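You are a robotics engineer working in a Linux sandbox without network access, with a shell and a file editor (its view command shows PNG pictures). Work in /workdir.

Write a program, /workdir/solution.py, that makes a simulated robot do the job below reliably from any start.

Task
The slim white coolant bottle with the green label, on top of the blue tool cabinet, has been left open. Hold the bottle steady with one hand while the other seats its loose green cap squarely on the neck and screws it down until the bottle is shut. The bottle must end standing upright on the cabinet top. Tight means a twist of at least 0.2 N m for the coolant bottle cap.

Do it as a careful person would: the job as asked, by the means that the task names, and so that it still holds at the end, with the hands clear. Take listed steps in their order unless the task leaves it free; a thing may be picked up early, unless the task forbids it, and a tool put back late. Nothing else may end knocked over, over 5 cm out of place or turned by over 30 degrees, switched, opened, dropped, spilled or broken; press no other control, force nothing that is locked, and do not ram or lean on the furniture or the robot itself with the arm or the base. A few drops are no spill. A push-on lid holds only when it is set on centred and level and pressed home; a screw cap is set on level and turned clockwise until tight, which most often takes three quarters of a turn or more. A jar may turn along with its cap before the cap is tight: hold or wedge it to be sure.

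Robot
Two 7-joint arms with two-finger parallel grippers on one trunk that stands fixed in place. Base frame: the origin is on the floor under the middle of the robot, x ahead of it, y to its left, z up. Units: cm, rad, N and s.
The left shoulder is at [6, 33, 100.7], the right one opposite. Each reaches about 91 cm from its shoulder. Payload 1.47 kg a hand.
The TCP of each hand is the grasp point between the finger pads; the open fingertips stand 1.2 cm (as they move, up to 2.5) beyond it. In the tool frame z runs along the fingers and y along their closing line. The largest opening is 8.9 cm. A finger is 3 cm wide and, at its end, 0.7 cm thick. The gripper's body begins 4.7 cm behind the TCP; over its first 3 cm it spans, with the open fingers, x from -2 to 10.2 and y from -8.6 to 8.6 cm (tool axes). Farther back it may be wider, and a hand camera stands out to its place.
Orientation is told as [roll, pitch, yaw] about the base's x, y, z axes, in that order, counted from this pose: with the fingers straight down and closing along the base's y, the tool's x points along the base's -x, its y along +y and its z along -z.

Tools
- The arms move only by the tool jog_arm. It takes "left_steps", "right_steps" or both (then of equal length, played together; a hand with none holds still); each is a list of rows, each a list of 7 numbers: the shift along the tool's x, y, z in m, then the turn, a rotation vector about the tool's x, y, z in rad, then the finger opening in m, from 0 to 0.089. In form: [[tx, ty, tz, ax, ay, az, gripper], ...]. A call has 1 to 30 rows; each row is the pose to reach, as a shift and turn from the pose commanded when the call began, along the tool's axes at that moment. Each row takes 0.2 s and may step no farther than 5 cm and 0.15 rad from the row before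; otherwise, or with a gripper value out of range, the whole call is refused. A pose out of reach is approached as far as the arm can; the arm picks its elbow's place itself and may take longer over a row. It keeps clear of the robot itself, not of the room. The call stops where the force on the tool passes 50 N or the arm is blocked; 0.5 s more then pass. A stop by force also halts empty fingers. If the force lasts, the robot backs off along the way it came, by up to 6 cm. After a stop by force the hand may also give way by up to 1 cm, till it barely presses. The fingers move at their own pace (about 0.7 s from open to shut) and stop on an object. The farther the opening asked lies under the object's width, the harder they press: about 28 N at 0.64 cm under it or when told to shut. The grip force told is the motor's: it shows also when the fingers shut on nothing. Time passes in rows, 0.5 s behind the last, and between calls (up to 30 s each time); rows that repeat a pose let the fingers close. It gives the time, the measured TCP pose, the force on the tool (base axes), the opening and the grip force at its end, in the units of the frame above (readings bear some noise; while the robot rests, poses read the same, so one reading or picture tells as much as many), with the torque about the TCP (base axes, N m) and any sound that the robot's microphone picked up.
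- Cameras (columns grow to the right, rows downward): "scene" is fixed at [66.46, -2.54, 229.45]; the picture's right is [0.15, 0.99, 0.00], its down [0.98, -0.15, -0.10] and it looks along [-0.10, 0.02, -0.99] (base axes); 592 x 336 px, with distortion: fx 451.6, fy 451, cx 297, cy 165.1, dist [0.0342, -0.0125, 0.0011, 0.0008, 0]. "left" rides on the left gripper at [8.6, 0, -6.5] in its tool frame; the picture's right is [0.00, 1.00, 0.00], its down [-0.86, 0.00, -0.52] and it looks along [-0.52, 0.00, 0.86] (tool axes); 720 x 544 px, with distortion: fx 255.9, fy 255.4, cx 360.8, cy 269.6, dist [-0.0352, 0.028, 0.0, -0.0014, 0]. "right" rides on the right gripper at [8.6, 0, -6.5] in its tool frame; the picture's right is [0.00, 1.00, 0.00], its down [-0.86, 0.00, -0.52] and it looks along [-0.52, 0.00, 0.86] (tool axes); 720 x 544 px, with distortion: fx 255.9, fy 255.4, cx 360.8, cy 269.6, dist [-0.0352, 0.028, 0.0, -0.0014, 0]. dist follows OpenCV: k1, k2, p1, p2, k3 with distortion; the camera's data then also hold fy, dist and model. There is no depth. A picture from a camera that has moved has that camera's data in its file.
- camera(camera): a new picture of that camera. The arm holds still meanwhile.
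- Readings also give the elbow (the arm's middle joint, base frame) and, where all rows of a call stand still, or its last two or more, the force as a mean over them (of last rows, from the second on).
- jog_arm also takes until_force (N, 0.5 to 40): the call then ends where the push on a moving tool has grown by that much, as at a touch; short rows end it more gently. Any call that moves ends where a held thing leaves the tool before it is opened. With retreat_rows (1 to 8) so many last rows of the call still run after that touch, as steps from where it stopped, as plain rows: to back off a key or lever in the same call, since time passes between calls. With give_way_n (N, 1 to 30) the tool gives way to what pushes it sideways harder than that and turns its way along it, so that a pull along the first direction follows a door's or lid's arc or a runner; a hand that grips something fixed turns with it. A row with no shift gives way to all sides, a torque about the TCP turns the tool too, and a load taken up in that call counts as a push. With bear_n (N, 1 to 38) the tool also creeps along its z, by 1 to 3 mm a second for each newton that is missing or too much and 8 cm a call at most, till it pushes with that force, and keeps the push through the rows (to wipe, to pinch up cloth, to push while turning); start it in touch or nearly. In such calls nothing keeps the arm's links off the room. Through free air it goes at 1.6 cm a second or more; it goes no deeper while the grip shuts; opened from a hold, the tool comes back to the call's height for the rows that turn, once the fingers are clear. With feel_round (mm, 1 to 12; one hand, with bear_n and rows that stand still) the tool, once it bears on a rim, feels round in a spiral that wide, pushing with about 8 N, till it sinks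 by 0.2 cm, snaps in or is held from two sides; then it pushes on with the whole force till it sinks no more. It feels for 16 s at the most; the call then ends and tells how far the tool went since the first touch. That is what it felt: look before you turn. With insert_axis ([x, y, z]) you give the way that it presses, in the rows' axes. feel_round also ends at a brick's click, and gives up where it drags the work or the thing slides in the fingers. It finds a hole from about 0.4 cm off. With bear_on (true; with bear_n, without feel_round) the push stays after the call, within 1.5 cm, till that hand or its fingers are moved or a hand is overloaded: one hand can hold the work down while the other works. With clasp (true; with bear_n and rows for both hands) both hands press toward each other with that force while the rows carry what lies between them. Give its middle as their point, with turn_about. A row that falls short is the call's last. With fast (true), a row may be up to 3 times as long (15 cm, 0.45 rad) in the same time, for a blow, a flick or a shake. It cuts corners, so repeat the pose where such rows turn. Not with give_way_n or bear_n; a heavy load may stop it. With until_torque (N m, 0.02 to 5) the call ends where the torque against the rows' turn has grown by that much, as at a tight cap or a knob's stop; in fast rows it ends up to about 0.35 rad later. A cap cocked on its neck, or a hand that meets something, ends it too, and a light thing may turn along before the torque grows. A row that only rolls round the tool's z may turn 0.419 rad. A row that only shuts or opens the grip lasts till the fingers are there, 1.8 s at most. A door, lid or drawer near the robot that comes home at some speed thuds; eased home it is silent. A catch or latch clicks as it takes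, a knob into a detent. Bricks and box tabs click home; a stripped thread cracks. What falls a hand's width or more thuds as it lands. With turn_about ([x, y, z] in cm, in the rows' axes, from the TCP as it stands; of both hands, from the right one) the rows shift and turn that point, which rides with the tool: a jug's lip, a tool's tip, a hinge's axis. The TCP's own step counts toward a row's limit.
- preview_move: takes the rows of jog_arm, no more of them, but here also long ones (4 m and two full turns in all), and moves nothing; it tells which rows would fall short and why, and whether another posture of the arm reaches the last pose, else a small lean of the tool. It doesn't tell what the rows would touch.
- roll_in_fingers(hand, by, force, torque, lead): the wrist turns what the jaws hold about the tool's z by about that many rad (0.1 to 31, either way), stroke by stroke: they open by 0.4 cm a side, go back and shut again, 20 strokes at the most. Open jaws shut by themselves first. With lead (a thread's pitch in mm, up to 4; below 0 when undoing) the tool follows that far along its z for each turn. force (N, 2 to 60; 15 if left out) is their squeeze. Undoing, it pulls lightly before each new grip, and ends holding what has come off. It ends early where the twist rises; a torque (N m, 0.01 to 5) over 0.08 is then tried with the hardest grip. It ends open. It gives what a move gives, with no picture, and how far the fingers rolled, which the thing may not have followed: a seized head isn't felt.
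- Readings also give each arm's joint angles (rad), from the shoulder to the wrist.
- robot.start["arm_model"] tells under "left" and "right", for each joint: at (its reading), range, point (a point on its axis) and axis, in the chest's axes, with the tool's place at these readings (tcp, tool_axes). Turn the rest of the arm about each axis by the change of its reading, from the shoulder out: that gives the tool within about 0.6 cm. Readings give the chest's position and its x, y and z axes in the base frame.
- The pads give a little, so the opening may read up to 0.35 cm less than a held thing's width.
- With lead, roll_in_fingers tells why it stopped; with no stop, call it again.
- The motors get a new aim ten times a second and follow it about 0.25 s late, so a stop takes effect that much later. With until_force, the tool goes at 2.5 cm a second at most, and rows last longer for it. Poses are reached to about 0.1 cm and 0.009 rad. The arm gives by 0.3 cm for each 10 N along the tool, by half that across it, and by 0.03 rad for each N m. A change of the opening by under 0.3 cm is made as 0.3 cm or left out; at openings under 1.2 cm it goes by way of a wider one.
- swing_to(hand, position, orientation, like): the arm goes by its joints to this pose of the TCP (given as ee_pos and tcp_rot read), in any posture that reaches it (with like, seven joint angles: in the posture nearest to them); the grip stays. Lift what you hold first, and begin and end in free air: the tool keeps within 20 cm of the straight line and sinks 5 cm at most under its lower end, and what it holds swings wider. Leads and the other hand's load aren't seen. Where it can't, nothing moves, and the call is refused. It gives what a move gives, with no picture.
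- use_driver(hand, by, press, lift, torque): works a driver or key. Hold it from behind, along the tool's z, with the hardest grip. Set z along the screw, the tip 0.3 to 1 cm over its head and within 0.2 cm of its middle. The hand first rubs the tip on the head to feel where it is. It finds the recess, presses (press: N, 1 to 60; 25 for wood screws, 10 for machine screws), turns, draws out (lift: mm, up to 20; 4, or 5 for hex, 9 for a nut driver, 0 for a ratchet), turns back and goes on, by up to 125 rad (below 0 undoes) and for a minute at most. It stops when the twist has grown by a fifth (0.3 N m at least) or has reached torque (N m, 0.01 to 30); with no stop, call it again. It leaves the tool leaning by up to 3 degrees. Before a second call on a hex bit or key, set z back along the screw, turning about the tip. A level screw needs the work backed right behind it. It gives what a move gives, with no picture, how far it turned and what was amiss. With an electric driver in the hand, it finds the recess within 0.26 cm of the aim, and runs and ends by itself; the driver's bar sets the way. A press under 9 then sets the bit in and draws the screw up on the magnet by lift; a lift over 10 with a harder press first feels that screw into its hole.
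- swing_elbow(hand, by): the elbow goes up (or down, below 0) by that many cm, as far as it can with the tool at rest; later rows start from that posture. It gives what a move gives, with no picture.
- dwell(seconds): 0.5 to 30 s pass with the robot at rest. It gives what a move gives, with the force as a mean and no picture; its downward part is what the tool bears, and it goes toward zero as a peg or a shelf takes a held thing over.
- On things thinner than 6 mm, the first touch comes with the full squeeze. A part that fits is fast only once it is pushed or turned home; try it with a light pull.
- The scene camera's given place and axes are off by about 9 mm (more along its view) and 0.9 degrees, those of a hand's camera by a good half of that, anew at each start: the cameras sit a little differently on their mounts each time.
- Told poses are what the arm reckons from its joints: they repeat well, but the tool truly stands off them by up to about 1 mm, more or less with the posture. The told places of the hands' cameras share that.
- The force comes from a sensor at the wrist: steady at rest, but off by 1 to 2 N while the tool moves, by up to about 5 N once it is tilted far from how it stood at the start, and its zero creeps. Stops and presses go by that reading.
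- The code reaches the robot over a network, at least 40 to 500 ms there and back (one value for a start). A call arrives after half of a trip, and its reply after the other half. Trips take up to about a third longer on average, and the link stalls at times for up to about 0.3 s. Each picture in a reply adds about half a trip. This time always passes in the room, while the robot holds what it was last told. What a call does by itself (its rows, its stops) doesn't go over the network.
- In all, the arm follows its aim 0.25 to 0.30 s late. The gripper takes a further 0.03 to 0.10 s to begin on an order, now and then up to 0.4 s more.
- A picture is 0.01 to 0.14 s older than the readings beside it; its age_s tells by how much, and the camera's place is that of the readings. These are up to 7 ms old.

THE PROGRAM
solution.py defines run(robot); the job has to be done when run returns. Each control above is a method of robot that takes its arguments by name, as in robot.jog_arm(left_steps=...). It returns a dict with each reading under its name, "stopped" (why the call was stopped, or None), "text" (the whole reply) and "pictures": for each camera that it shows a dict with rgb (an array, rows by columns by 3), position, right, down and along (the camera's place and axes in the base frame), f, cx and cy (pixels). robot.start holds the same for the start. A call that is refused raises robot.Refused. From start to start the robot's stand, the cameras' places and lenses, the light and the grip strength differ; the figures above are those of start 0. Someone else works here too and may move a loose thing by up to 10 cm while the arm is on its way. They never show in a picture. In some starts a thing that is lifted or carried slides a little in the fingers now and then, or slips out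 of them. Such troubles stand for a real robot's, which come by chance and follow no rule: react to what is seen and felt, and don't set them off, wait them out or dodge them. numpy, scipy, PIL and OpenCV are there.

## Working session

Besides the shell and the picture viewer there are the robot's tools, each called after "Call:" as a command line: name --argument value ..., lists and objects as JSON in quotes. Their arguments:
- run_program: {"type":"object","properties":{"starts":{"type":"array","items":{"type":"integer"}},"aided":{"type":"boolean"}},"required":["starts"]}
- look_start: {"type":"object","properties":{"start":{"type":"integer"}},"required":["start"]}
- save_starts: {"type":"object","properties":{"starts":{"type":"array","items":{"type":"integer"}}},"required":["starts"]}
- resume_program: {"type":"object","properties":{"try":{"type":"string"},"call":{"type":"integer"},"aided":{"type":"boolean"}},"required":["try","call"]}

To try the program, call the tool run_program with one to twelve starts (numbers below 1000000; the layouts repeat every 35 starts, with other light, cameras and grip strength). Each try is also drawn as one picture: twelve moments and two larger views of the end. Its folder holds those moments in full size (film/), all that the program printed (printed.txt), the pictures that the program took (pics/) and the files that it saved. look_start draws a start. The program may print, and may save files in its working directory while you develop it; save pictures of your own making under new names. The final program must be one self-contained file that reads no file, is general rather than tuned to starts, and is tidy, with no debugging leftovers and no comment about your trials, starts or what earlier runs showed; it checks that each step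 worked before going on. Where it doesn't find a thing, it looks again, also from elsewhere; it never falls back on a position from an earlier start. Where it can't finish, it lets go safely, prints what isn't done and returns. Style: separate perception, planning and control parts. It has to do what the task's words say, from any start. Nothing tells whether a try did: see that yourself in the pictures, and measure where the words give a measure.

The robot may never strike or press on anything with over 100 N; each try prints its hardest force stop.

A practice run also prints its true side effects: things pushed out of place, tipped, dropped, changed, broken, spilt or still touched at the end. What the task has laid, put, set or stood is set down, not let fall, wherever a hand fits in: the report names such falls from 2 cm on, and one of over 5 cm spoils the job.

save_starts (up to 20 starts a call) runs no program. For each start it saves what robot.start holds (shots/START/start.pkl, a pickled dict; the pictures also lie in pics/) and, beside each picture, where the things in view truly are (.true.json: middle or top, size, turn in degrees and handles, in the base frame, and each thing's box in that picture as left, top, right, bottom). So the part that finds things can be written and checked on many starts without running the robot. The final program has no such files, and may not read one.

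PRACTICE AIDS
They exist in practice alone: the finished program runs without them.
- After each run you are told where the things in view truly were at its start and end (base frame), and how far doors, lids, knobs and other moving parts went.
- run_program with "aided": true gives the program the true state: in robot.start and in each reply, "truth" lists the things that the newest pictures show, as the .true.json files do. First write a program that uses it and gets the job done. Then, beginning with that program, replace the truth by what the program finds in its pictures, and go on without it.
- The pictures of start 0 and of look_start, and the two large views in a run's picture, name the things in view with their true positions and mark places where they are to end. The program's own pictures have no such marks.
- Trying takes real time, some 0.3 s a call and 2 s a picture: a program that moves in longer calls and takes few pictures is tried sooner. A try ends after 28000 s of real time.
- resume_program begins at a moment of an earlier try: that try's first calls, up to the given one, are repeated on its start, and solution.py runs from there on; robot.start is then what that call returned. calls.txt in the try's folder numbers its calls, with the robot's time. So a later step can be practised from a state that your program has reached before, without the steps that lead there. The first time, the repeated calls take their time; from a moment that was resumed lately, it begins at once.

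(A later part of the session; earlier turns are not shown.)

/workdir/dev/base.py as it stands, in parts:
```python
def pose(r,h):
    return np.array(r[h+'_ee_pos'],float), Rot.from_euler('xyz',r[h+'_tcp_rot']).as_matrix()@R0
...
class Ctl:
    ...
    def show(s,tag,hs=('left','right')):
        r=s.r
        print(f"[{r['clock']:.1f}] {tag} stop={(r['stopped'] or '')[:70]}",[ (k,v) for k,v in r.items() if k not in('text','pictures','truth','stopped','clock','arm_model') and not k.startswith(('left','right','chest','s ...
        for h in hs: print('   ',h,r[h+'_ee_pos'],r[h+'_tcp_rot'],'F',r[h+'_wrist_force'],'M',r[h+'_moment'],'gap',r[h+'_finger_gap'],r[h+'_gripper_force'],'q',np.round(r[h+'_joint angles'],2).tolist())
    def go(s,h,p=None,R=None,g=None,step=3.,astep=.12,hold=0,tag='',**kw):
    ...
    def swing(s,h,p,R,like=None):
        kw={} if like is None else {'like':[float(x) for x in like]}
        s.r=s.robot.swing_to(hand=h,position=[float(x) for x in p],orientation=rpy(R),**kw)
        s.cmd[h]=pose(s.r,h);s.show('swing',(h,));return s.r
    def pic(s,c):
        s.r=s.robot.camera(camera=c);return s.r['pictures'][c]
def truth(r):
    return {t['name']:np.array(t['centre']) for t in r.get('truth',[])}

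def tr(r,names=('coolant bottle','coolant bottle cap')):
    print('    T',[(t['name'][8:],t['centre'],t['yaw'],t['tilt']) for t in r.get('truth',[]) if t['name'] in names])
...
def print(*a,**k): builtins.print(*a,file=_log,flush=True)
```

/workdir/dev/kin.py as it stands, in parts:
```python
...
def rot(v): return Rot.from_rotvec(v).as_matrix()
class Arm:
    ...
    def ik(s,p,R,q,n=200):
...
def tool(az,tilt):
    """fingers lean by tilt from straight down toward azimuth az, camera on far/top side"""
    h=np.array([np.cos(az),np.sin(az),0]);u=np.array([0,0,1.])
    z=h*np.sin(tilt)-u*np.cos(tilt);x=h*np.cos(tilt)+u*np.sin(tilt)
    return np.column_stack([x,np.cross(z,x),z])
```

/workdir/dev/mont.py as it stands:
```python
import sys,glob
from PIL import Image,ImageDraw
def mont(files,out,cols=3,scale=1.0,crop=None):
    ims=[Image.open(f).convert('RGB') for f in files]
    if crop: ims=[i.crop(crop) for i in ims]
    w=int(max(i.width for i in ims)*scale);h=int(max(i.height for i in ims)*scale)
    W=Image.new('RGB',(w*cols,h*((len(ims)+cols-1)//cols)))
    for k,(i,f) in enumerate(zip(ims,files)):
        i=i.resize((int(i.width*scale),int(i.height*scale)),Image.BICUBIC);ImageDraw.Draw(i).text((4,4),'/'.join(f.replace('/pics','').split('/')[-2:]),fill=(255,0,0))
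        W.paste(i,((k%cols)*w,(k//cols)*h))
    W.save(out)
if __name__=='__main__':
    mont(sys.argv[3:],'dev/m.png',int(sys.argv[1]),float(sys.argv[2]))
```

Call:
run_program --starts '[0,1,6,7,8,9,10,11]' --aided true

```text
start 0: the program ran to its end; ended at 24 s after 19 calls; force stops 0; side effects: none; picture: runs/006_start0/film.png
truly, at the start (base frame, cm): coolant bottle middle [70.9, 4.1, 105.9], turned 135.0 degrees; coolant bottle cap middle [60.1, -6.4, 96.8], turned 135.0 degrees
truly, at the end (base frame, cm): coolant bottle middle [70.9, 4.1, 105.9], turned 135.0 degrees; coolant bottle cap middle [56.9, -7.6, 96.8], turned 117.0 degrees; folded cleaning cloth middle [76.7, -17.3, 97.0], turned 135.0 degrees; measuring jug middle [79.9, 7.8, 103.2], turned -125.0 degrees; top tool cabinet drawer middle [78.0, 6.9, 86.3], slid to 0.0 (shut 0.0, open 37.5); mixing paddle middle [88.7, -22.3, 96.6], turned -135.0 degrees; second tool cabinet drawer middle [78.0, 6.9, 75.5], slid to 0.0 (shut 0.0, open 37.5)
truly, parts that move: top tool cabinet drawer slides from 0 (shut) to 375 (open) mm: 0 at the start, 0 to 0 on the way, 0 at the end; second tool cabinet drawer slides from 0 (shut) to 375 (open) mm: 0 at the start, 0 to 0 on the way, 0 at the end; third tool cabinet drawer slides from 0 (shut) to 375 (open) mm: 0 at the start, 0 to 0 on the way, 0 at the end

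start 1: the program ran to its end; ended at 33 s after 31 calls; force stops 0; side effects: none; picture: runs/006_start1/film.png
truly, at the start (base frame, cm): coolant bottle middle [78.0, 11.2, 105.9], turned 135.0 degrees
truly, at the end (base frame, cm): coolant bottle middle [78.0, 11.2, 105.9], turned 135.0 degrees; coolant bottle cap middle [62.6, -0.3, 96.8], turned 125.0 degrees; folded cleaning cloth middle [83.8, -10.3, 97.0], turned 135.0 degrees; measuring jug middle [87.0, 14.8, 103.2], turned -125.0 degrees; top tool cabinet drawer middle [85.0, 14.0, 86.3], slid to 0.0 (shut 0.0, open 37.5); mixing paddle middle [95.8, -15.2, 96.6], turned -135.0 degrees
truly, parts that move: top tool cabinet drawer slides from 0 (shut) to 375 (open) mm: 0 at the start, 0 to 0 on the way, 0 at the end; second tool cabinet drawer slides from 0 (shut) to 375 (open) mm: 0 at the start, 0 to 0 on the way, 0 at the end; third tool cabinet drawer slides from 0 (shut) to 375 (open) mm: 0 at the start, 0 to 0 on the way, 0 at the end

start 6: the program ran to its end; ended at 41 s after 33 calls; force stops 0; side effects: coolant/cap is still touched; picture: runs/006_start6/film.png
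truly, at the start (base frame, cm): coolant bottle middle [70.9, 4.1, 105.9], turned 135.0 degrees; coolant bottle cap middle [60.1, -6.4, 96.8], turned 135.0 degrees
truly, at the end (base frame, cm): coolant bottle middle [70.9, 4.1, 105.9], turned 135.0 degrees; coolant bottle cap middle [59.2, -6.6, 99.8], turned 135.0 degrees; folded cleaning cloth middle [76.7, -17.3, 97.0], turned 135.0 degrees; measuring jug middle [79.9, 7.8, 103.2], turned -125.0 degrees; top tool cabinet drawer middle [78.0, 6.9, 86.3], slid to 0.0 (shut 0.0, open 37.5); mixing paddle middle [88.7, -22.3, 96.6], turned -135.0 degrees; second tool cabinet drawer middle [78.0, 6.9, 75.5], slid to 0.0 (shut 0.0, open 37.5); third tool cabinet drawer middle [78.0, 6.9, 64.7], slid to 0.0 (shut 0.0, open 37.5)
truly, parts that move: top tool cabinet drawer slides from 0 (shut) to 375 (open) mm: 0 at the start, 0 to 0 on the way, 0 at the end; second tool cabinet drawer slides from 0 (shut) to 375 (open) mm: 0 at the start, 0 to 0 on the way, 0 at the end; third tool cabinet drawer slides from 0 (shut) to 375 (open) mm: 0 at the start, 0 to 0 on the way, 0 at the end

start 7: the program ran to its end; ended at 43 s after 33 calls; force stops 0; side effects: coolant/cap is still touched; picture: runs/006_start7/film.png
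truly, at the start (base frame, cm): coolant bottle middle [78.0, 11.2, 105.9], turned 135.0 degrees
truly, at the end (base frame, cm): coolant bottle middle [78.0, 11.2, 105.9], turned 135.0 degrees; coolant bottle cap middle [66.2, 0.4, 99.8], turned 135.0 degrees; folded cleaning cloth middle [83.8, -10.3, 97.0], turned 135.0 degrees; measuring jug middle [87.0, 14.8, 103.2], turned -125.0 degrees; top tool cabinet drawer middle [85.0, 14.0, 86.3], slid to 0.0 (shut 0.0, open 37.5); mixing paddle middle [95.8, -15.2, 96.6], turned -135.0 degrees; second tool cabinet drawer middle [85.0, 14.0, 75.5], slid to 0.0 (shut 0.0, open 37.5); third tool cabinet drawer middle [85.0, 14.0, 64.7], slid to 0.0 (shut 0.0, open 37.5)
truly, parts that move: top tool cabinet drawer slides from 0 (shut) to 375 (open) mm: 0 at the start, 0 to 0 on the way, 0 at the end; second tool cabinet drawer slides from 0 (shut) to 375 (open) mm: 0 at the start, 0 to 0 on the way, 0 at the end; third tool cabinet drawer slides from 0 (shut) to 375 (open) mm: 0 at the start, 0 to 0 on the way, 0 at the end

start 8: the program ran to its end; ended at 30 s after 25 calls; force stops 0; side effects: coolant/cap tipped; picture: runs/006_start8/film.png
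truly, at the start (base frame, cm): coolant bottle middle [74.4, 7.6, 105.9], turned 135.0 degrees
truly, at the end (base frame, cm): coolant bottle middle [74.4, 7.6, 105.9], turned 135.0 degrees; coolant bottle cap middle [61.9, -3.4, 96.8], turned 150.0 degrees; folded cleaning cloth middle [80.3, -13.8, 97.0], turned 135.0 degrees; measuring jug middle [83.4, 11.3, 103.2], turned -125.0 degrees; top tool cabinet drawer middle [81.5, 10.4, 86.3], slid to 0.0 (shut 0.0, open 37.5); mixing paddle middle [92.3, -18.7, 96.6], turned -135.0 degrees; second tool cabinet drawer middle [81.5, 10.4, 75.5], slid to 0.0 (shut 0.0, open 37.5)
truly, parts that move: top tool cabinet drawer slides from 0 (shut) to 375 (open) mm: 0 at the start, 0 to 0 on the way, 0 at the end; second tool cabinet drawer slides from 0 (shut) to 375 (open) mm: 0 at the start, 0 to 0 on the way, 0 at the end; third tool cabinet drawer slides from 0 (shut) to 375 (open) mm: 0 at the start, 0 to 0 on the way, 0 at the end

start 9: the program ran to its end; ended at 20 s after 17 calls; force stops 0; side effects: none; picture: runs/006_start9/film.png
truly, at the start (base frame, cm): coolant bottle middle [70.9, 4.1, 105.9], turned 135.0 degrees
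truly, at the end (base frame, cm): coolant bottle middle [70.9, 4.1, 105.9], turned 135.0 degrees; coolant bottle cap middle [58.5, -6.9, 96.8], turned 124.0 degrees; folded cleaning cloth middle [76.7, -17.3, 97.0], turned 135.0 degrees; measuring jug middle [79.9, 7.8, 103.2], turned -125.0 degrees; top tool cabinet drawer middle [78.0, 6.9, 86.3], slid to 0.0 (shut 0.0, open 37.5); mixing paddle middle [88.7, -22.3, 96.6], turned -135.0 degrees; second tool cabinet drawer middle [78.0, 6.9, 75.5], slid to 0.0 (shut 0.0, open 37.5)
truly, parts that move: top tool cabinet drawer slides from 0 (shut) to 375 (open) mm: 0 at the start, 0 to 0 on the way, 0 at the end; second tool cabinet drawer slides from 0 (shut) to 375 (open) mm: 0 at the start, 0 to 0 on the way, 0 at the end; third tool cabinet drawer slides from 0 (shut) to 375 (open) mm: 0 at the start, 0 to 0 on the way, 0 at the end

start 10: the program ran to its end; ended at 46 s after 33 calls; force stops 0; side effects: coolant/cap is still touched; picture: runs/006_start10/film.png
truly, at the start (base frame, cm): coolant bottle middle [78.0, 11.2, 105.9], turned 135.0 degrees
truly, at the end (base frame, cm): coolant bottle middle [78.0, 11.2, 105.9], turned 135.0 degrees; coolant bottle cap middle [66.3, 0.4, 99.9], turned 135.0 degrees; folded cleaning cloth middle [83.8, -10.3, 97.0], turned 135.0 degrees; measuring jug middle [87.0, 14.8, 103.2], turned -125.0 degrees; top tool cabinet drawer middle [85.0, 14.0, 86.3], slid to 0.0 (shut 0.0, open 37.5); mixing paddle middle [95.8, -15.2, 96.6], turned -135.0 degrees; second tool cabinet drawer middle [85.0, 14.0, 75.5], slid to 0.0 (shut 0.0, open 37.5); third tool cabinet drawer middle [85.0, 14.0, 64.7], slid to 0.0 (shut 0.0, open 37.5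)
truly, parts that move: top tool cabinet drawer slides from 0 (shut) to 375 (open) mm: 0 at the start, 0 to 0 on the way, 0 at the end; second tool cabinet drawer slides from 0 (shut) to 375 (open) mm: 0 at the start, 0 to 0 on the way, 0 at the end; third tool cabinet drawer slides from 0 (shut) to 375 (open) mm: 0 at the start, 0 to 0 on the way, 0 at the end

start 11: the program ran to its end; ended at 39 s after 33 calls; force stops 0; side effects: coolant/cap is still touched; picture: runs/006_start11/film.png
truly, at the start (base frame, cm): coolant bottle middle [74.4, 7.6, 105.9], turned 135.0 degrees
truly, at the end (base frame, cm): coolant bottle middle [74.4, 7.6, 105.9], turned 135.0 degrees; coolant bottle cap middle [62.7, -3.1, 99.8], turned 135.0 degrees; folded cleaning cloth middle [80.3, -13.8, 97.0], turned 135.0 degrees; measuring jug middle [83.4, 11.3, 103.2], turned -125.0 degrees; top tool cabinet drawer middle [81.5, 10.4, 86.3], slid to 0.0 (shut 0.0, open 37.5); mixing paddle middle [92.3, -18.7, 96.6], turned -135.0 degrees; second tool cabinet drawer middle [81.5, 10.4, 75.5], slid to 0.0 (shut 0.0, open 37.5); third tool cabinet drawer middle [81.5, 10.4, 64.7], slid to 0.0 (shut 0.0, open 37.5)
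truly, parts that move: top tool cabinet drawer slides from 0 (shut) to 375 (open) mm: 0 at the start, 0 to 0 on the way, 0 at the end; second tool cabinet drawer slides from 0 (shut) to 375 (open) mm: 0 at the start, 0 to 0 on the way, 0 at the end; third tool cabinet drawer slides from 0 (shut) to 375 (open) mm: 0 at the start, 0 to 0 on the way, 0 at the end
```

```bash
cd /workdir; for d in runs/006_*; do echo == $d; cat $d/log.txt | uniq | sed 's/bottle//g'; done
```

```text
== runs/006_start0
    T [('', [70.9, 4.1, 105.9], 135.0, 0), (' cap', [60.1, -6.4, 96.8], 135.0, 0)]
touch 98.56
    T [('', [70.9, 4.1, 105.9], 135.0, 0), (' cap', [60.1, -6.4, 96.8], 135.0, 0)]
3 17.1 3.72 27.5  [([0.0, 0.0, 0.1], 135.0, 0)]
10 19.0 2.77 0.0  [([-0.2, -0.2, -9.5], 117.0, 1)]
20 19.8 0.0 22.9 stopped in row 1 (right hand): the held thing left [([-0.2, -0.2, -10.0], 117.0, 0)]
    T [('', [70.9, 4.1, 105.9], 135.0, 0), (' cap', [56.9, -7.6, 96.8], 117.0, 0)]
== runs/006_start1
    T [('', [78.0, 11.2, 105.9], 135.0, 0), (' cap', [67.2, 0.7, 96.8], 135.0, 0)]
touch 98.54
    T [('', [78.0, 11.2, 105.9], 135.0, 0), (' cap', [67.2, 0.7, 96.8], 135.0, 0)]
3 15.3 3.71 27.6  [([-0.0, -0.0, 0.0], 135.0, 0)]
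10 16.8 3.71 27.6  [([-0.0, -0.0, 0.0], 135.0, 0)]
20 18.9 3.71 27.6  [([-0.0, -0.0, 0.1], 132.0, 3)]
10 20.8 3.71 26.6  [([-0.1, -0.1, 0.0], 132.0, 3)]
20 22.8 3.71 27.1  [([-0.0, -0.0, 0.0], 132.0, 3)]
10 24.7 3.71 26.9  [([-0.1, -0.0, 0.1], 132.0, 3)]
20 26.6 3.71 27.2  [([-0.1, -0.1, 0.1], 132.0, 3)]
10 28.5 3.71 27.4  [([-0.1, -0.1, 0.0], 132.0, 3)]
20 29.8 2.62 0.2 stopped in row 4 (right hand): the held thing left [([0.1, 0.5, -15.6], 125.0, 0)]
    T [('', [78.0, 11.2, 105.9], 135.0, 0), (' cap', [62.6, -0.3, 96.8], 125.0, 0)]
== runs/006_start10
    T [('', [78.0, 11.2, 105.9], 135.0, 0), (' cap', [67.2, 0.7, 96.8], 135.0, 0)]
touch 98.48
    T [('', [78.0, 11.2, 105.9], 135.0, 0), (' cap', [67.2, 0.7, 96.8], 135.0, 0)]
3 19.3 3.72 23.3  [([0.0, -0.1, 0.1], 135.0, 0)]
10 21.5 3.72 22.8  [([0.0, -0.0, 0.2], 135.0, 0)]
20 24.2 3.72 23.0  [([-0.0, -0.0, 0.1], 135.0, 0)]
10 26.8 3.72 22.9  [([0.0, -0.0, 0.1], 135.0, 0)]
20 29.7 3.72 23.1  [([-0.1, -0.0, 0.1], 135.0, 0)]
10 32.3 3.72 22.5  [([-0.0, 0.0, -0.0], 135.0, 0)]
20 34.9 3.72 23.4  [([-0.1, -0.1, 0.2], 135.0, 0)]
10 37.6 3.72 23.2  [([0.0, -0.0, 0.0], 135.0, 0)]
20 40.4 3.72 22.4  [([0.0, -0.1, 0.1], 135.0, 0)]
10 43.1 3.72 22.9  [([0.0, -0.0, 0.0], 135.0, 0)]
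3 45.2 3.72 22.2  [([-0.0, -0.0, 0.1], 135.0, 0)]
== runs/006_start11
    T [('', [74.4, 7.6, 105.9], 135.0, 0), (' cap', [63.6, -2.8, 96.8], 135.0, 0)]
touch 98.55
    T [('', [74.4, 7.6, 105.9], 135.0, 0), (' cap', [63.6, -2.7, 96.8], 135.0, 0)]
3 17.0 3.74 28.0  [([0.0, -0.1, 0.0], 135.0, 0)]
10 18.8 3.74 28.1  [([0.0, -0.1, 0.0], 135.0, 0)]
20 21.0 3.74 28.0  [([0.1, -0.1, 0.0], 135.0, 0)]
10 23.3 3.74 27.5  [([0.0, -0.1, -0.0], 135.0, 0)]
20 25.7 3.74 27.8  [([0.1, -0.1, 0.0], 135.0, 0)]
10 27.9 3.74 27.7  [([-0.0, -0.1, -0.0], 135.0, 0)]
20 30.1 3.74 28.2  [([0.0, -0.1, 0.1], 135.0, 0)]
10 32.4 3.74 27.8  [([0.1, -0.1, 0.0], 135.0, 0)]
20 34.7 3.74 27.3  [([0.0, -0.1, 0.1], 135.0, 0)]
10 37.0 3.74 27.3  [([-0.0, -0.1, 0.0], 135.0, 0)]
3 38.8 3.74 27.6  [([0.0, -0.1, -0.0], 135.0, 0)]
== runs/006_start6
    T [('', [70.9, 4.1, 105.9], 135.0, 0), (' cap', [60.1, -6.4, 96.8], 135.0, 0)]
touch 98.6
    T [('', [70.9, 4.1, 105.9], 135.0, 0), (' cap', [60.1, -6.3, 96.8], 135.0, 0)]
3 17.7 3.71 24.5  [([0.1, -0.0, 0.1], 135.0, 0)]
10 19.6 3.71 24.6  [([0.1, 0.0, 0.1], 135.0, 0)]
20 22.1 3.71 25.0  [([0.0, 0.1, 0.1], 135.0, 0)]
10 24.4 3.71 25.1  [([0.1, -0.0, 0.1], 135.0, 0)]
20 26.7 3.71 25.4  [([0.1, -0.1, 0.0], 135.0, 0)]
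10 29.0 3.71 25.2  [([0.0, 0.0, -0.0], 135.0, 0)]
20 31.4 3.71 24.4  [([0.1, -0.0, 0.1], 135.0, 0)]
10 33.7 3.71 25.1  [([0.0, -0.0, 0.1], 135.0, 0)]
20 36.1 3.71 25.5  [([0.0, 0.0, 0.0], 135.0, 0)]
10 38.5 3.71 25.4  [([0.0, 0.0, 0.0], 135.0, 0)]
3 40.6 3.71 24.6  [([0.1, -0.0, -0.0], 135.0, 0)]
== runs/006_start7
    T [('', [78.0, 11.2, 105.9], 135.0, 0), (' cap', [67.2, 0.7, 96.8], 135.0, 0)]
touch 98.53
    T [('', [78.0, 11.2, 105.9], 135.0, 0), (' cap', [67.2, 0.7, 96.8], 135.0, 0)]
3 17.9 3.71 27.8  [([-0.0, 0.0, 0.2], 135.0, 0)]
10 19.9 3.71 27.7  [([-0.1, 0.0, 0.1], 135.0, 0)]
20 22.5 3.71 27.6  [([-0.1, -0.1, 0.0], 135.0, 0)]
10 25.1 3.71 27.9  [([-0.1, -0.1, 0.0], 135.0, 0)]
20 27.6 3.71 27.9  [([-0.1, 0.0, 0.1], 135.0, 0)]
10 30.1 3.71 27.4  [([-0.1, 0.0, -0.1], 135.0, 0)]
20 32.6 3.71 27.7  [([-0.0, -0.1, 0.1], 135.0, 0)]
10 35.0 3.71 28.1  [([-0.1, -0.0, -0.1], 135.0, 0)]
20 37.5 3.71 28.2  [([-0.1, 0.1, 0.1], 135.0, 0)]
10 40.1 3.71 27.4  [([-0.1, -0.0, 0.0], 135.0, 0)]
3 42.1 3.71 28.1  [([-0.1, -0.0, 0.0], 135.0, 0)]
== runs/006_start8
    T [('', [74.4, 7.6, 105.9], 135.0, 0), (' cap', [63.6, -2.8, 96.8], 135.0, 0)]
touch 98.53
    T [('', [74.4, 7.6, 105.9], 135.0, 0), (' cap', [63.6, -2.8, 96.8], 135.0, 0)]
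3 16.3 3.71 27.9  [([-0.0, 0.1, -0.0], 135.0, 0)]
10 18.0 3.71 27.0  [([0.1, -0.0, 0.0], 135.0, 0)]
20 20.1 3.71 28.2  [([0.0, -0.0, 0.1], 135.0, 0)]
10 22.1 3.71 27.6  [([0.1, 0.1, 0.1], 135.0, 0)]
20 24.4 3.71 27.8  [([0.0, 0.0, 0.1], 135.0, 0)]
10 26.8 0.0 5.4 stopped in row 6 (right hand): the held thing left [([1.3, 0.4, -10.0], 150.0, 180)]
    T [('', [74.4, 7.6, 105.9], 135.0, 0), (' cap', [61.9, -3.4, 96.8], 150.0, 180)]
== runs/006_start9
    T [('', [70.9, 4.1, 105.9], 135.0, 0), (' cap', [60.1, -6.4, 96.8], 135.0, 0)]
touch 98.65
    T [('', [70.9, 4.1, 105.9], 135.0, 0), (' cap', [60.1, -6.3, 96.8], 135.0, 0)]
3 15.5 3.72 27.6  [([0.0, -0.1, 0.0], 135.0, 0)]
10 16.8 0.0 20.0 stopped in row 4 (right hand): the held thing left [([1.0, 0.3, -8.3], 124.0, 0)]
    T [('', [70.9, 4.1, 105.9], 135.0, 0), (' cap', [58.5, -6.9, 96.8], 124.0, 0)]
```

```bash
cd /workdir; python3 - <<'EOF'
import sys,glob;sys.path.insert(0,'dev')
from PIL import Image
fs=[sorted(glob.glob(f'runs/{d}/pics/*right.png'))[-1] for d in ['006_start8','005_start1','006_start9']]
W=Image.new('RGB',(1500,440))
for k,f in enumerate(fs): W.paste(Image.open(f).crop((235,190,485,410)).resize((500,440),Image.BICUBIC),(500*k,0))
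W.save('dev/m.png')
EOF
cat > dev/e5.py <<'EOF'
U=np.array([0,0,1.])
def hv(az): return np.array([np.cos(az),np.sin(az),0])
def run(robot):
    c=Ctl(robot);T=truth(robot.start);rad=np.radians
    b=T['coolant bottle'];cap=b+[-10.8,-10.5,-9.1]
    az=rad(30);tl=rad(55)
    Rr=tool(az,tl);Rl=tool(rad(-40),rad(88))
    ar=Arm(robot.start,'right');al=Arm(robot.start,'left')
    q0=ar.at.copy();q0[6]+=np.pi
    p=cap+[0,0,22]-8*Rr[:,2]
    q,e=ar.ik(p,Rr,q0)
    c.swing('right',p,Rr,q);c.pic('right');tr(c.r);cap=truth(c.r)['coolant bottle cap']
    c.go('right',cap+[-2,-1,6]);c.pic('right');tr(c.r)
    cap=truth(c.r)['coolant bottle cap']
    g=cap-0.75*hv(az)
    c.go('right',g+[0,0,3],g=.05,hold=3);c.pic('right')
    c.go('right',g+[0,0,0.5],step=.15,until_force=4,tag='touch')
    zt=c.cmd['right'][0][2]
    c.go('right',[g[0],g[1],zt+.35],tag='up')
    c.go('right',g=0.0,hold=4,tag='close');c.pic('right');tr(c.r)
    pg=c.cmd['right'][0]
    c.go('right',pg+[0,0,2],step=.7,tag='lift');c.pic('right');tr(c.r)
    b=truth(c.r)['coolant bottle'];g=np.r_[b[:2],104.5]
    p=g-16*Rl[:,2]
    q,e=al.ik(p,Rl,[.4,.6,0,1.9,-.3,-.9,.2])
    c.swing('left',p+[0,0,6],Rl,q);c.go('left',p);c.pic('left');tr(c.r)
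    b=truth(c.r)['coolant bottle'];g=np.r_[b[:2],104.5]
    c.go('left',g-8*Rl[:,2]);c.pic('left');tr(c.r)
    b=truth(c.r)['coolant bottle'];g=np.r_[b[:2],104.5]
    c.go('left',g-.3*Rl[:,2],until_force=5,step=1,tag='in')
    c.go('left',g=0.,hold=4,tag='close');c.pic('left');tr(c.r)
    b=truth(c.r)['coolant bottle'];top=b+[0,0,9.9]
    off=pg-(cap-[0,0,.8])
    c.go('right',np.r_[pg[:2],top[2]+off[2]+1]);c.pic('right');tr(c.r)
    c.go('right',top+off+[0,0,.7]-4.5*hv(az));c.pic('right');tr(c.r)
    c.go('right',top+off+[0,0,.7]);c.pic('right');tr(c.r)
    t=truth(c.r);d=t['coolant bottle']-t['coolant bottle cap'];d[2]=0
    c.go('right',top+off+[0,0,.5]+d,hold=3);c.pic('left');c.pic('scene')
    c.go('right',top+off+[0,0,-1.5]+d,step=.1,until_force=4,tag='seat');c.pic('right');tr(c.r);c.pic('left')
    c.go('right',hold=3);c.show('rest')
EOF
cat dev/kin.py dev/base.py dev/e5.py > solution.py
```

```text
(no output)
```

View /workdir/dev/m.png

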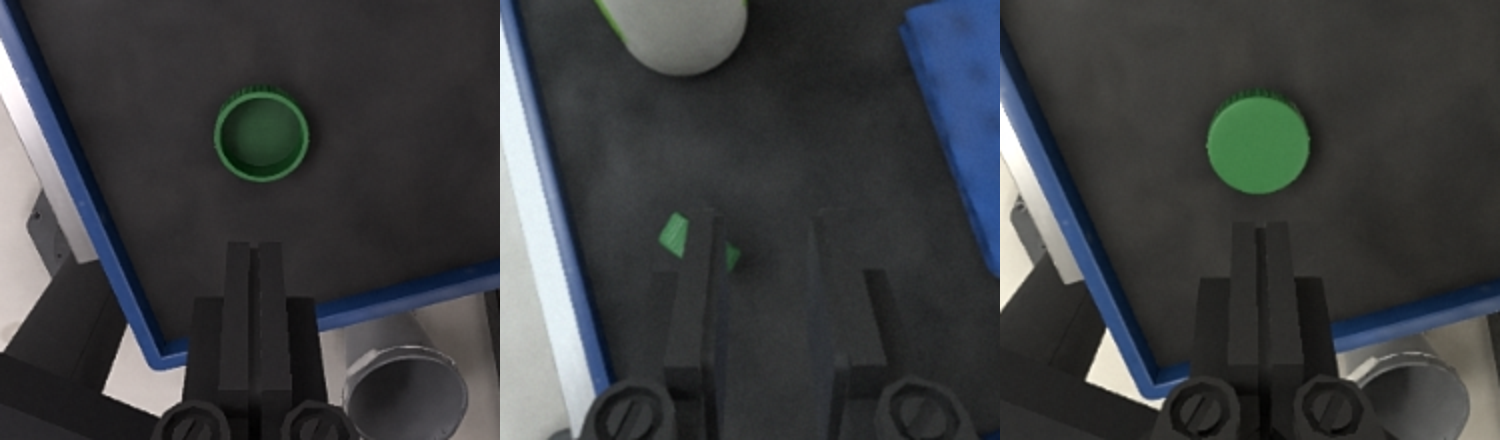

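Call:
run_program --starts '[6]' --aided true

```text
start 6: the program ran to its end; ended at 47 s after 33 calls; force stops 0; side effects: coolant is still touched; coolant/cap is still touched; picture: runs/007_start6/film.png
truly, at the start (base frame, cm): coolant bottle middle [70.9, 4.1, 105.9], turned 135.0 degrees; coolant bottle cap middle [60.1, -6.4, 96.8], turned 135.0 degrees
truly, at the end (base frame, cm): coolant bottle middle [70.9, 4.1, 105.9], turned 135.0 degrees; coolant bottle cap middle [70.9, 4.1, 115.7], turned 135.0 degrees; measuring jug middle [79.9, 7.8, 103.2], turned -125.0 degrees; top tool cabinet drawer middle [78.0, 6.9, 86.3], slid to 0.0 (shut 0.0, open 37.5); folded cleaning cloth middle [76.7, -17.3, 97.0], turned 135.0 degrees; deionised water jug middle [102.5, 7.8, 109.4], turned -155.0 degrees; mixing paddle middle [88.7, -22.3, 96.6], turned -135.0 degrees
truly, parts that move: top tool cabinet drawer slides from 0 (shut) to 375 (open) mm: 0 at the start, 0 to 0 on the way, 0 at the end; second tool cabinet drawer slides from 0 (shut) to 375 (open) mm: 0 at the start, 0 to 0 on the way, 0 at the end; third tool cabinet drawer slides from 0 (shut) to 375 (open) mm: 0 at the start, 0 to 0 on the way, 0 at the end
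```

```bash
cd /workdir; cat runs/007_start6/log.txt | uniq | sed 's/bottle//g'; tail -3 runs/007_start6/calls.txt
```

```text
[3.7] swing stop= 
    right [54.46, -9.66, 123.37] [-0.005, 0.961, -2.625] F [0.9, -0.7, 1.3] M [-0.05, 0.16, 0.05] gap 8.89 0.0 q [0.85, -0.4, -0.35, 2.12, -0.17, 0.44, 0.04]
    T [('', [70.9, 4.1, 105.9], 135.0, 0), (' cap', [60.1, -6.4, 96.8], 135.0, 0)]
[6.6]  stop= 
    right [58.02, -7.39, 102.81] [-0.004, 0.962, -2.62] F [0.6, -0.4, 1.1] M [-0.05, 0.14, 0.03] gap 8.89 0.0 q [1.65, -0.1, -1.18, 2.42, 0.09, -0.2, -0.19]
    T [('', [70.9, 4.1, 105.9], 135.0, 0), (' cap', [60.1, -6.4, 96.8], 135.0, 0)]
[8.8]  stop= 
    right [59.42, -6.85, 99.83] [-0.004, 0.962, -2.621] F [1.0, -0.7, 1.5] M [-0.06, 0.21, 0.08] gap 4.99 0.0 q [2.57, -0.14, -2.08, 2.39, 0.16, -0.28, -0.27]
[12.2] touch stop=stopped in row 11 (right hand): the force on the tool changed by as mu 
    right [59.45, -6.87, 98.66] [0.002, 0.967, -2.616] F [1.0, -0.6, 2.6] M [-0.07, 0.19, 0.04] gap 4.99 1.0 q [2.67, -0.17, -2.16, 2.39, 0.21, -0.32, -0.33]
[13.2] up stop= 
    right [59.42, -6.76, 99.02] [-0.007, 0.96, -2.625] F [0.9, -0.9, 1.2] M [-0.01, 0.16, 0.08] gap 4.99 0.0 q [2.64, -0.16, -2.13, 2.39, 0.2, -0.3, -0.31]
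[15.4] close stop= 
    right [59.42, -6.76, 99.03] [-0.007, 0.96, -2.623] F [0.9, -1.0, 1.4] M [-0.01, 0.16, 0.08] gap 3.71 25.2 q [2.64, -0.16, -2.13, 2.39, 0.2, -0.3, -0.31]
    T [('', [70.9, 4.1, 105.9], 135.0, 0), (' cap', [60.1, -6.3, 96.8], 135.0, 0)]
[17.1] lift stop= 
    right [59.37, -6.72, 101.0] [-0.005, 0.96, -2.623] F [0.5, -0.7, 1.2] M [-0.05, 0.14, 0.04] gap 3.71 24.5 q [2.44, -0.12, -1.96, 2.38, 0.13, -0.24, -0.23]
    T [('', [70.9, 4.1, 105.9], 135.0, 0), (' cap', [60.1, -6.3, 98.8], 135.0, 0)]
[21.5] swing stop= 
    left [58.65, 14.41, 111.03] [0.128, 1.537, 2.571] F [0.9, 0.3, -0.9] M [-0.03, -0.06, -0.16] gap 8.89 0.0 q [1.96, -1.3, -1.26, 2.52, 0.4, -0.68, -1.53]
[22.9]  stop= 
    left [58.62, 14.33, 105.05] [0.105, 1.538, 2.548] F [1.0, 0.5, -0.8] M [-0.02, -0.05, -0.19] gap 8.89 0.0 q [2.0, -1.46, -1.41, 2.57, 0.24, -0.74, -1.59]
    T [('', [70.9, 4.1, 105.9], 135.0, 0), (' cap', [60.1, -6.3, 98.8], 135.0, 0)]
[24.6]  stop= 
    left [64.84, 9.24, 104.81] [0.087, 1.536, 2.53] F [0.9, 0.4, -0.5] M [0.01, -0.01, -0.19] gap 8.89 0.0 q [2.26, -1.43, -1.48, 2.3, 0.19, -0.72, -1.57]
    T [('', [70.9, 4.1, 105.9], 135.0, 0), (' cap', [60.1, -6.3, 98.8], 135.0, 0)]
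[28.8] in stop= 
    left [70.67, 4.28, 104.45] [0.087, 1.536, 2.53] F [1.0, 0.3, -1.0] M [-0.06, -0.08, -0.18] gap 8.89 0.0 q [2.5, -1.43, -1.53, 2.01, 0.18, -0.66, -1.58]
[30.8] close stop= 
    left [70.67, 4.3, 104.46] [0.091, 1.536, 2.534] F [0.8, 0.3, -0.9] M [-0.05, -0.08, -0.16] gap 7.1 25.2 q [2.5, -1.43, -1.53, 2.01, 0.18, -0.66, -1.58]
    T [('', [70.9, 4.1, 105.9], 135.0, 0), (' cap', [60.1, -6.3, 98.8], 135.0, 0)]
[33.5]  stop= 
    right [59.49, -6.69, 119.86] [-0.007, 0.958, -2.625] F [0.8, -0.5, 1.1] M [-0.05, 0.15, 0.04] gap 3.71 24.7 q [1.24, -0.24, -0.74, 2.04, -0.26, 0.33, 0.11]
    T [('', [70.9, 4.1, 105.9], 135.0, 0), (' cap', [60.2, -6.2, 117.7], 135.0, 0)]
[35.5]  stop= 
    right [66.49, 1.55, 119.44] [-0.007, 0.958, -2.623] F [0.8, -0.4, 1.1] M [-0.06, 0.16, 0.02] gap 3.71 24.8 q [1.26, 0.23, -0.81, 1.65, 0.41, 0.38, -0.27]
    T [('', [70.9, 4.1, 105.9], 135.0, 0), (' cap', [67.1, 2.0, 117.3], 135.0, 0)]
[37.3]  stop= 
    right [70.36, 3.81, 119.41] [-0.007, 0.958, -2.625] F [1.1, -0.5, 1.1] M [-0.06, 0.19, 0.06] gap 3.71 24.5 q [1.09, 0.42, -0.71, 1.42, 0.55, 0.47, -0.33]
    T [('', [70.9, 4.1, 105.9], 135.0, 0), (' cap', [71.0, 4.3, 117.2], 135.0, 0)]
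[39.2]  stop= 
    right [70.21, 3.58, 119.19] [-0.005, 0.958, -2.623] F [0.6, -0.7, 0.6] M [-0.01, 0.1, 0.05] gap 3.71 24.6 q [1.09, 0.4, -0.71, 1.44, 0.55, 0.46, -0.34]
[44.3] seat stop=stopped in row 19 (right hand): the force on the tool changed by as mu 
    right [70.21, 3.61, 117.84] [-0.002, 0.958, -2.618] F [1.2, 0.0, 2.1] M [-0.14, 0.13, 0.04] gap 3.71 24.5 q [1.09, 0.4, -0.7, 1.47, 0.56, 0.42, -0.35]
    T [('', [70.9, 4.1, 105.9], 135.0, 0), (' cap', [70.9, 4.1, 115.7], 135.0, 0)]
[46.6]  stop= 
    right [70.22, 3.61, 117.83] [-0.002, 0.958, -2.62] F [1.2, 0.1, 1.4] M [-0.13, 0.13, 0.05] gap 3.71 24.9 q [1.09, 0.4, -0.7, 1.47, 0.56, 0.42, -0.35]
[46.6] rest stop= 
    left [70.66, 4.28, 104.47] [0.059, 1.536, 2.503] F [0.4, -0.4, -0.7] M [-0.02, -0.09, -0.16] gap 7.1 25.1 q [2.5, -1.43, -1.53, 2.01, 0.18, -0.66, -1.58]
    right [70.22, 3.61, 117.83] [-0.002, 0.958, -2.62] F [1.2, 0.1, 1.4] M [-0.13, 0.13, 0.05] gap 3.71 24.9 q [1.09, 0.4, -0.7, 1.47, 0.56, 0.42, -0.35]
31 44.5 s camera
32 44.9 s camera
33 46.6 s jog_arm
```

```bash
cd /workdir; P=runs/007_start6/pics; ls $P/*.png | xargs -n1 basename | tr '\n' ' '; python3 dev/mont.py 3 0.75 $(ls $P/*right.png | tail -4 | head -3) $(ls $P/*left.png | tail -4 | head -2) $(ls $P/*left.png | tail -1)
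cat > dev/e6.py <<'EOF'
U=np.array([0,0,1.])
def hv(az): return np.array([np.cos(az),np.sin(az),0])
def arc(c,axis,ang,step=.1,dz=0,hold=0,tag='',**kw):
    p0,Ra=c.cmd['right'];n=max(1,int(np.ceil(abs(ang)/step)))
    rows=[]
    for k in range(1,n+1+hold):
        f=min(k,n)/n;Q=rot(U*ang*f);p=axis+Q@(p0-axis)+U*dz*f
        rows.append([float(x) for x in [*(Ra.T@(p-p0)/100),*(Ra.T@U*ang*f),c.g['right']]])
    c.r=c.robot.jog_arm(right_steps=rows,**kw)
    c.cmd['right']=pose(c.r,'right') if c.r['stopped'] else (p,Q@Ra)
    c.show(tag)
def run(robot):
    c=Ctl(robot);rad=np.radians;c.g={'left':0.,'right':0.};print(list(robot.start))
    axis=np.array([70.9,4.1,116])
    arc(c,axis,rad(-22),dz=-.1,tag='turn0',until_torque=.3);c.pic('right');tr(c.r)
    for k in range(14):
        c.go('right',g=.048,hold=2,tag='open')
        a=np.arctan2(*c.cmd['right'][1][1::-1,2])
        arc(c,axis,rad(52)-a,step=.14,tag='back')
        c.go('right',g=0.,hold=2,tag='shut')
        arc(c,axis,rad(-44),dz=-.05,tag='turn',until_torque=.3);st=c.r['stopped'];c.pic('right');tr(c.r)
        if st: print(st);break
    c.go('right',hold=3);c.show('rest')
EOF
cat dev/kin.py dev/base.py dev/e6.py > solution.py
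```

```text
000_left.png 000_right.png 000_scene.png 002_right.png 005_right.png 007_right.png 012_right.png 014_right.png 019_left.png 021_left.png 025_left.png 027_right.png 030_right.png 032_right.png 034_left.png 035_scene.png 037_right.png 038_left.png 
```

View /workdir/dev/m.png

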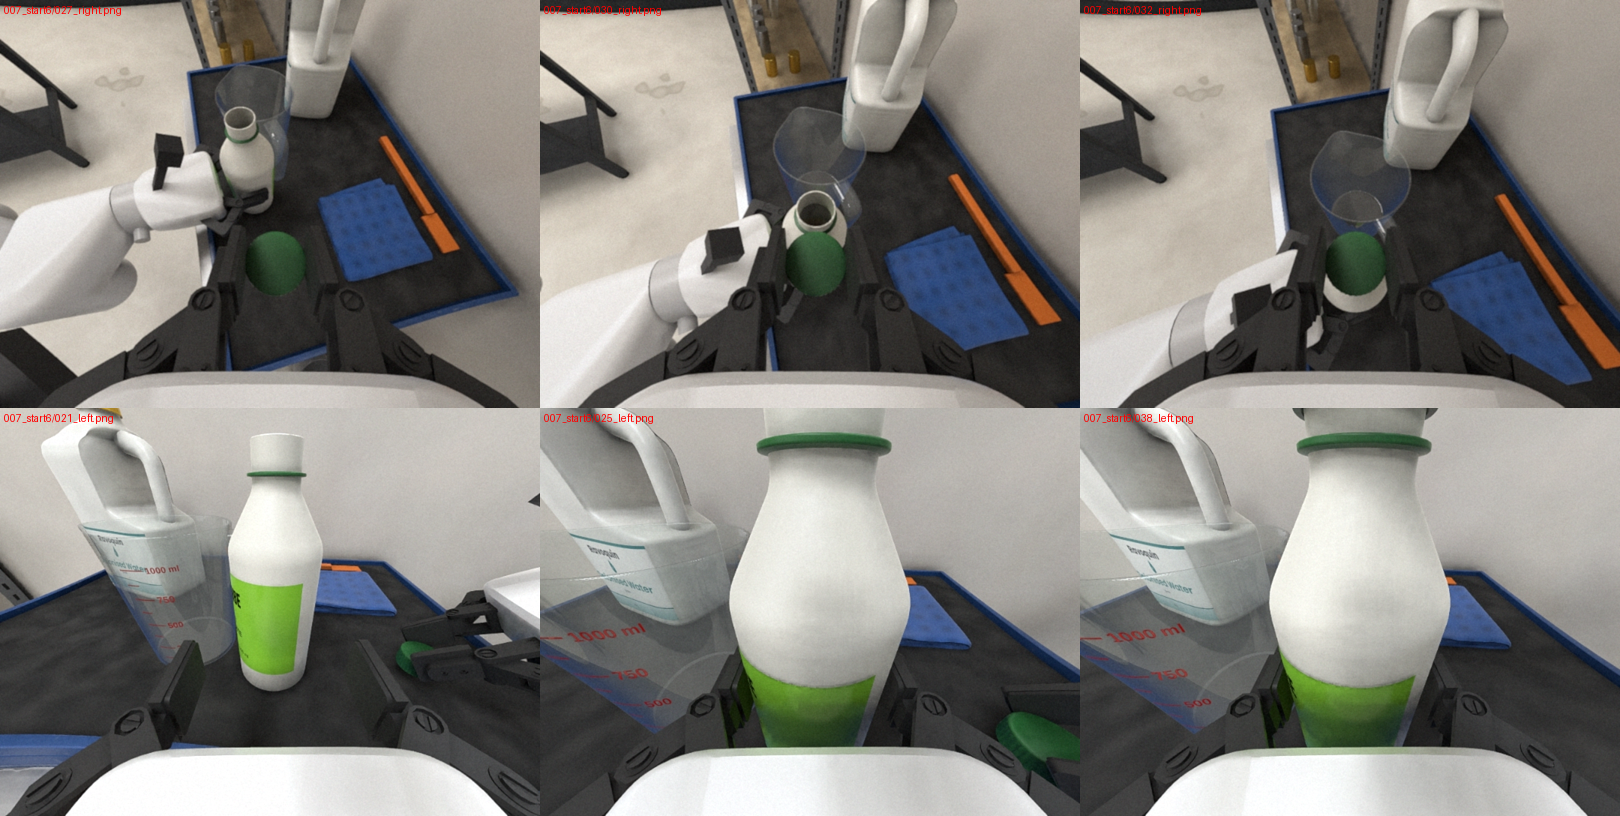

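Call:
resume_program --try "007_start6" --call 33 --aided true

```text
start 6: the program ran to its end; ended at 99 s after 33 calls; force stops 0; side effects: coolant is still touched; coolant/cap is still touched; picture: runs/008_start6/film.png
truly, at the start (base frame, cm): coolant bottle middle [70.9, 4.1, 105.9], turned 135.0 degrees; coolant bottle cap middle [60.1, -6.4, 96.8], turned 135.0 degrees
truly, at the end (base frame, cm): coolant bottle middle [70.9, 4.1, 105.9], turned 134.0 degrees; coolant bottle cap middle [70.9, 4.1, 115.4], turned -132.0 degrees; measuring jug middle [79.9, 7.8, 103.2], turned -125.0 degrees; top tool cabinet drawer middle [78.0, 6.9, 86.3], slid to 0.0 (shut 0.0, open 37.5); folded cleaning cloth middle [76.7, -17.3, 97.0], turned 135.0 degrees; second tool cabinet drawer middle [78.0, 6.9, 75.5], slid to 0.0 (shut 0.0, open 37.5); deionised water jug middle [102.5, 7.8, 109.4], turned -155.0 degrees; mixing paddle middle [88.7, -22.3, 96.6], turned -135.0 degrees; third tool cabinet drawer middle [78.0, 6.9, 64.7], slid to 0.0 (shut 0.0, open 37.5)
truly, parts that move: top tool cabinet drawer slides from 0 (shut) to 375 (open) mm: 0 at the start, 0 to 0 on the way, 0 at the end; second tool cabinet drawer slides from 0 (shut) to 375 (open) mm: 0 at the start, 0 to 0 on the way, 0 at the end; third tool cabinet drawer slides from 0 (shut) to 375 (open) mm: 0 at the start, 0 to 0 on the way, 0 at the end
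```

```bash
cd /workdir; d=$(ls -d runs/* | tail -1); echo $d; head -1 $d/log.txt | cut -c1-100; grep -c arm_model $d/log.txt; grep -A3 -E "turn|rest" $d/log.txt | sed 's/bottle//g; s/ q \[.*//; s/^--//' | tail -n +2 | cut -c1-170
```

```text
runs/008_start6
['stopped', 'text', 'clock', 'left_ee_pos', 'left_tcp_rot', 'left_wrist_force', 'left_mean force', '
1
[48.3] turn0 stop= 
    left [70.62, 4.2, 104.48] [-0.016, 1.539, 2.428] F [0.5, -1.7, -0.9] M [-0.07, -0.24, -0.21] gap 7.1 24.9
    right [70.06, 3.86, 117.81] [-0.003, 0.962, -3.004] F [1.6, 1.0, 3.7] M [-0.04, 0.2, 0.0] gap 3.71 24.8
    T [('', [70.9, 4.0, 105.9], 135.0, 0), (' cap', [70.9, 4.0, 115.6], 113.0, 0)]

[56.7] turn stop= 
    left [70.67, 4.21, 104.49] [0.024, 1.543, 2.466] F [0.5, -1.5, -0.8] M [-0.11, -0.28, -0.22] gap 7.1 25.0
    right [70.1, 3.84, 117.76] [-0.005, 0.961, -3.006] F [0.3, 0.6, 4.0] M [-0.06, 0.3, 0.0] gap 3.74 24.7
    T [('', [70.9, 4.0, 105.9], 135.0, 0), (' cap', [70.9, 4.0, 115.6], 69.0, 0)]

[64.9] turn stop= 
    left [70.65, 4.21, 104.48] [0.08, 1.541, 2.524] F [-1.0, -1.3, -0.7] M [-0.14, -0.19, -0.18] gap 7.1 25.1
    right [70.11, 3.89, 117.64] [-0.007, 0.96, -3.011] F [1.6, 0.9, 1.8] M [0.16, 0.14, 0.01] gap 3.74 24.4
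    T [('', [70.9, 4.0, 105.9], 135.0, 0), (' cap', [70.9, 4.0, 115.5], 25.0, 0)]

[73.0] turn stop= 
    left [70.65, 4.22, 104.49] [0.045, 1.543, 2.489] F [1.1, -1.1, -0.7] M [-0.09, -0.25, -0.18] gap 7.1 24.3
    right [70.07, 3.87, 117.64] [-0.002, 0.962, -3.005] F [1.0, 0.6, 3.2] M [0.03, 0.18, 0.01] gap 3.67 24.4
    T [('', [70.9, 4.0, 105.9], 134.0, 0), (' cap', [70.9, 4.0, 115.5], -19.0, 0)]

[81.3] turn stop= 
    left [70.62, 4.24, 104.5] [0.009, 1.541, 2.452] F [-0.1, -1.2, -0.9] M [-0.12, -0.25, -0.2] gap 7.1 24.2
    right [70.11, 3.85, 117.52] [-0.002, 0.964, -3.002] F [1.3, 0.3, 2.4] M [-0.02, 0.18, 0.0] gap 3.71 24.8
    T [('', [70.9, 4.0, 105.9], 134.0, 0), (' cap', [70.9, 4.0, 115.4], -63.0, 0)]

[89.3] turn stop= 
    left [70.64, 4.23, 104.48] [0.044, 1.541, 2.485] F [-0.4, -0.4, -0.9] M [-0.1, -0.21, -0.23] gap 7.1 24.8
    right [70.13, 3.87, 117.49] [-0.007, 0.96, -3.011] F [1.2, -0.1, 1.6] M [0.0, 0.17, 0.02] gap 3.74 24.6
    T [('', [70.9, 4.1, 105.9], 134.0, 0), (' cap', [70.9, 4.0, 115.4], -107.0, 0)]

[97.3] turn stop=stopped in row 5 (right hand): the torque grew by the amount asked; th 
    left [70.61, 4.3, 104.47] [0.065, 1.545, 2.505] F [0.4, 0.4, -0.9] M [0.07, -0.09, 0.01] gap 7.1 24.4
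    right [70.15, 3.68, 117.51] [-0.007, 0.962, -2.674] F [1.0, -0.4, 2.8] M [0.02, 0.16, -0.14] gap 3.71 24.9
    T [('', [70.9, 4.1, 105.9], 134.0, 0), (' cap', [70.9, 4.1, 115.4], -132.0, 0)]

[99.2] rest stop= 
    left [70.62, 4.29, 104.47] [0.051, 1.543, 2.49] F [1.2, 0.7, -0.9] M [0.03, -0.08, 0.02] gap 7.1 24.4
    right [70.15, 3.67, 117.5] [-0.009, 0.962, -2.674] F [0.4, -0.6, 1.7] M [0.0, 0.22, -0.15] gap 3.71 25.0
```

```bash
cd /workdir; tail -8 runs/008_start6/calls.txt; head -1 runs/008_start6/log.txt
python3 - <<'EOF'
s=open('dev/e6.py').read()
s=s[:s.index('def run')]+'''def run(robot):
    c=Ctl(robot);rad=np.radians;c.g={'left':0.,'right':0.}
    axis=np.array([70.9,4.1,116]);c.show('0');c.show=lambda *a:None
    def rep(k):
        r=c.r;print(k,round(np.degrees(r['right_tcp_rot'][2]),1),'R',r['right_moment'],r['right_wrist_force'],'L',r['left_moment'][2],r['left_wrist_force'],r['right_finger_gap'],r['right_gripper_force'],r.get('heard'),r['stopped'],end=' ')
    arc(c,axis,rad(-15),hold=1);rep(15);print()
    for k in range(16):
        arc(c,axis,rad(-2),hold=2);rep(17+2*k)
        if k%3==0:
            c.pic('right');tr(c.r)
        else: print()
    c.go('right',hold=3);print(c.r['text'])
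'''
open('dev/e7.py','w').write(s)
EOF
cat dev/kin.py dev/base.py dev/e7.py > solution.py
```

```text
59 89.3 s jog_arm
60 89.5 s camera
61 91.3 s jog_arm
62 93.5 s jog_arm
63 95.1 s jog_arm
64 97.3 s jog_arm
65 97.5 s camera
66 99.2 s jog_arm
['stopped', 'text', 'clock', 'left_ee_pos', 'left_tcp_rot', 'left_wrist_force', 'left_mean force', 'left_moment', 'left_finger_gap', 'left_gripper_force', 'left_joint angles', 'left_elbow', 'right_ee_pos', 'right_tcp_rot', 'right_wrist_force', 'right_mean force', 'right_moment', 'right_finger_gap', 'right_gripper_force', 'right_joint angles', 'right_elbow', "right joints allow a turn about the tool's z of", 'chest position', 'chest axes', 'truth', 'pictures', 'arm_model']
```

Call:
resume_program --try "008_start6" --call 63 --aided true

```text
start 6: the program ran to its end; ended at 124 s after 24 calls; force stops 0; side effects: coolant is still touched; coolant/cap is still touched; picture: runs/009_start6/film.png
truly, at the start (base frame, cm): coolant bottle middle [70.9, 4.1, 105.9], turned 135.0 degrees; coolant bottle cap middle [60.1, -6.4, 96.8], turned 135.0 degrees
truly, at the end (base frame, cm): coolant bottle middle [70.9, 4.0, 105.9], turned 125.0 degrees; coolant bottle cap middle [70.9, 4.0, 115.4], turned -145.0 degrees; measuring jug middle [79.9, 7.8, 103.2], turned -125.0 degrees; top tool cabinet drawer middle [78.0, 6.9, 86.3], slid to 0.0 (shut 0.0, open 37.5); folded cleaning cloth middle [76.7, -17.3, 97.0], turned 135.0 degrees; deionised water jug middle [102.5, 7.8, 109.4], turned -155.0 degrees; mixing paddle middle [88.7, -22.3, 96.6], turned -135.0 degrees
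truly, parts that move: top tool cabinet drawer slides from 0 (shut) to 375 (open) mm: 0 at the start, 0 to 0 on the way, 0 at the end
```

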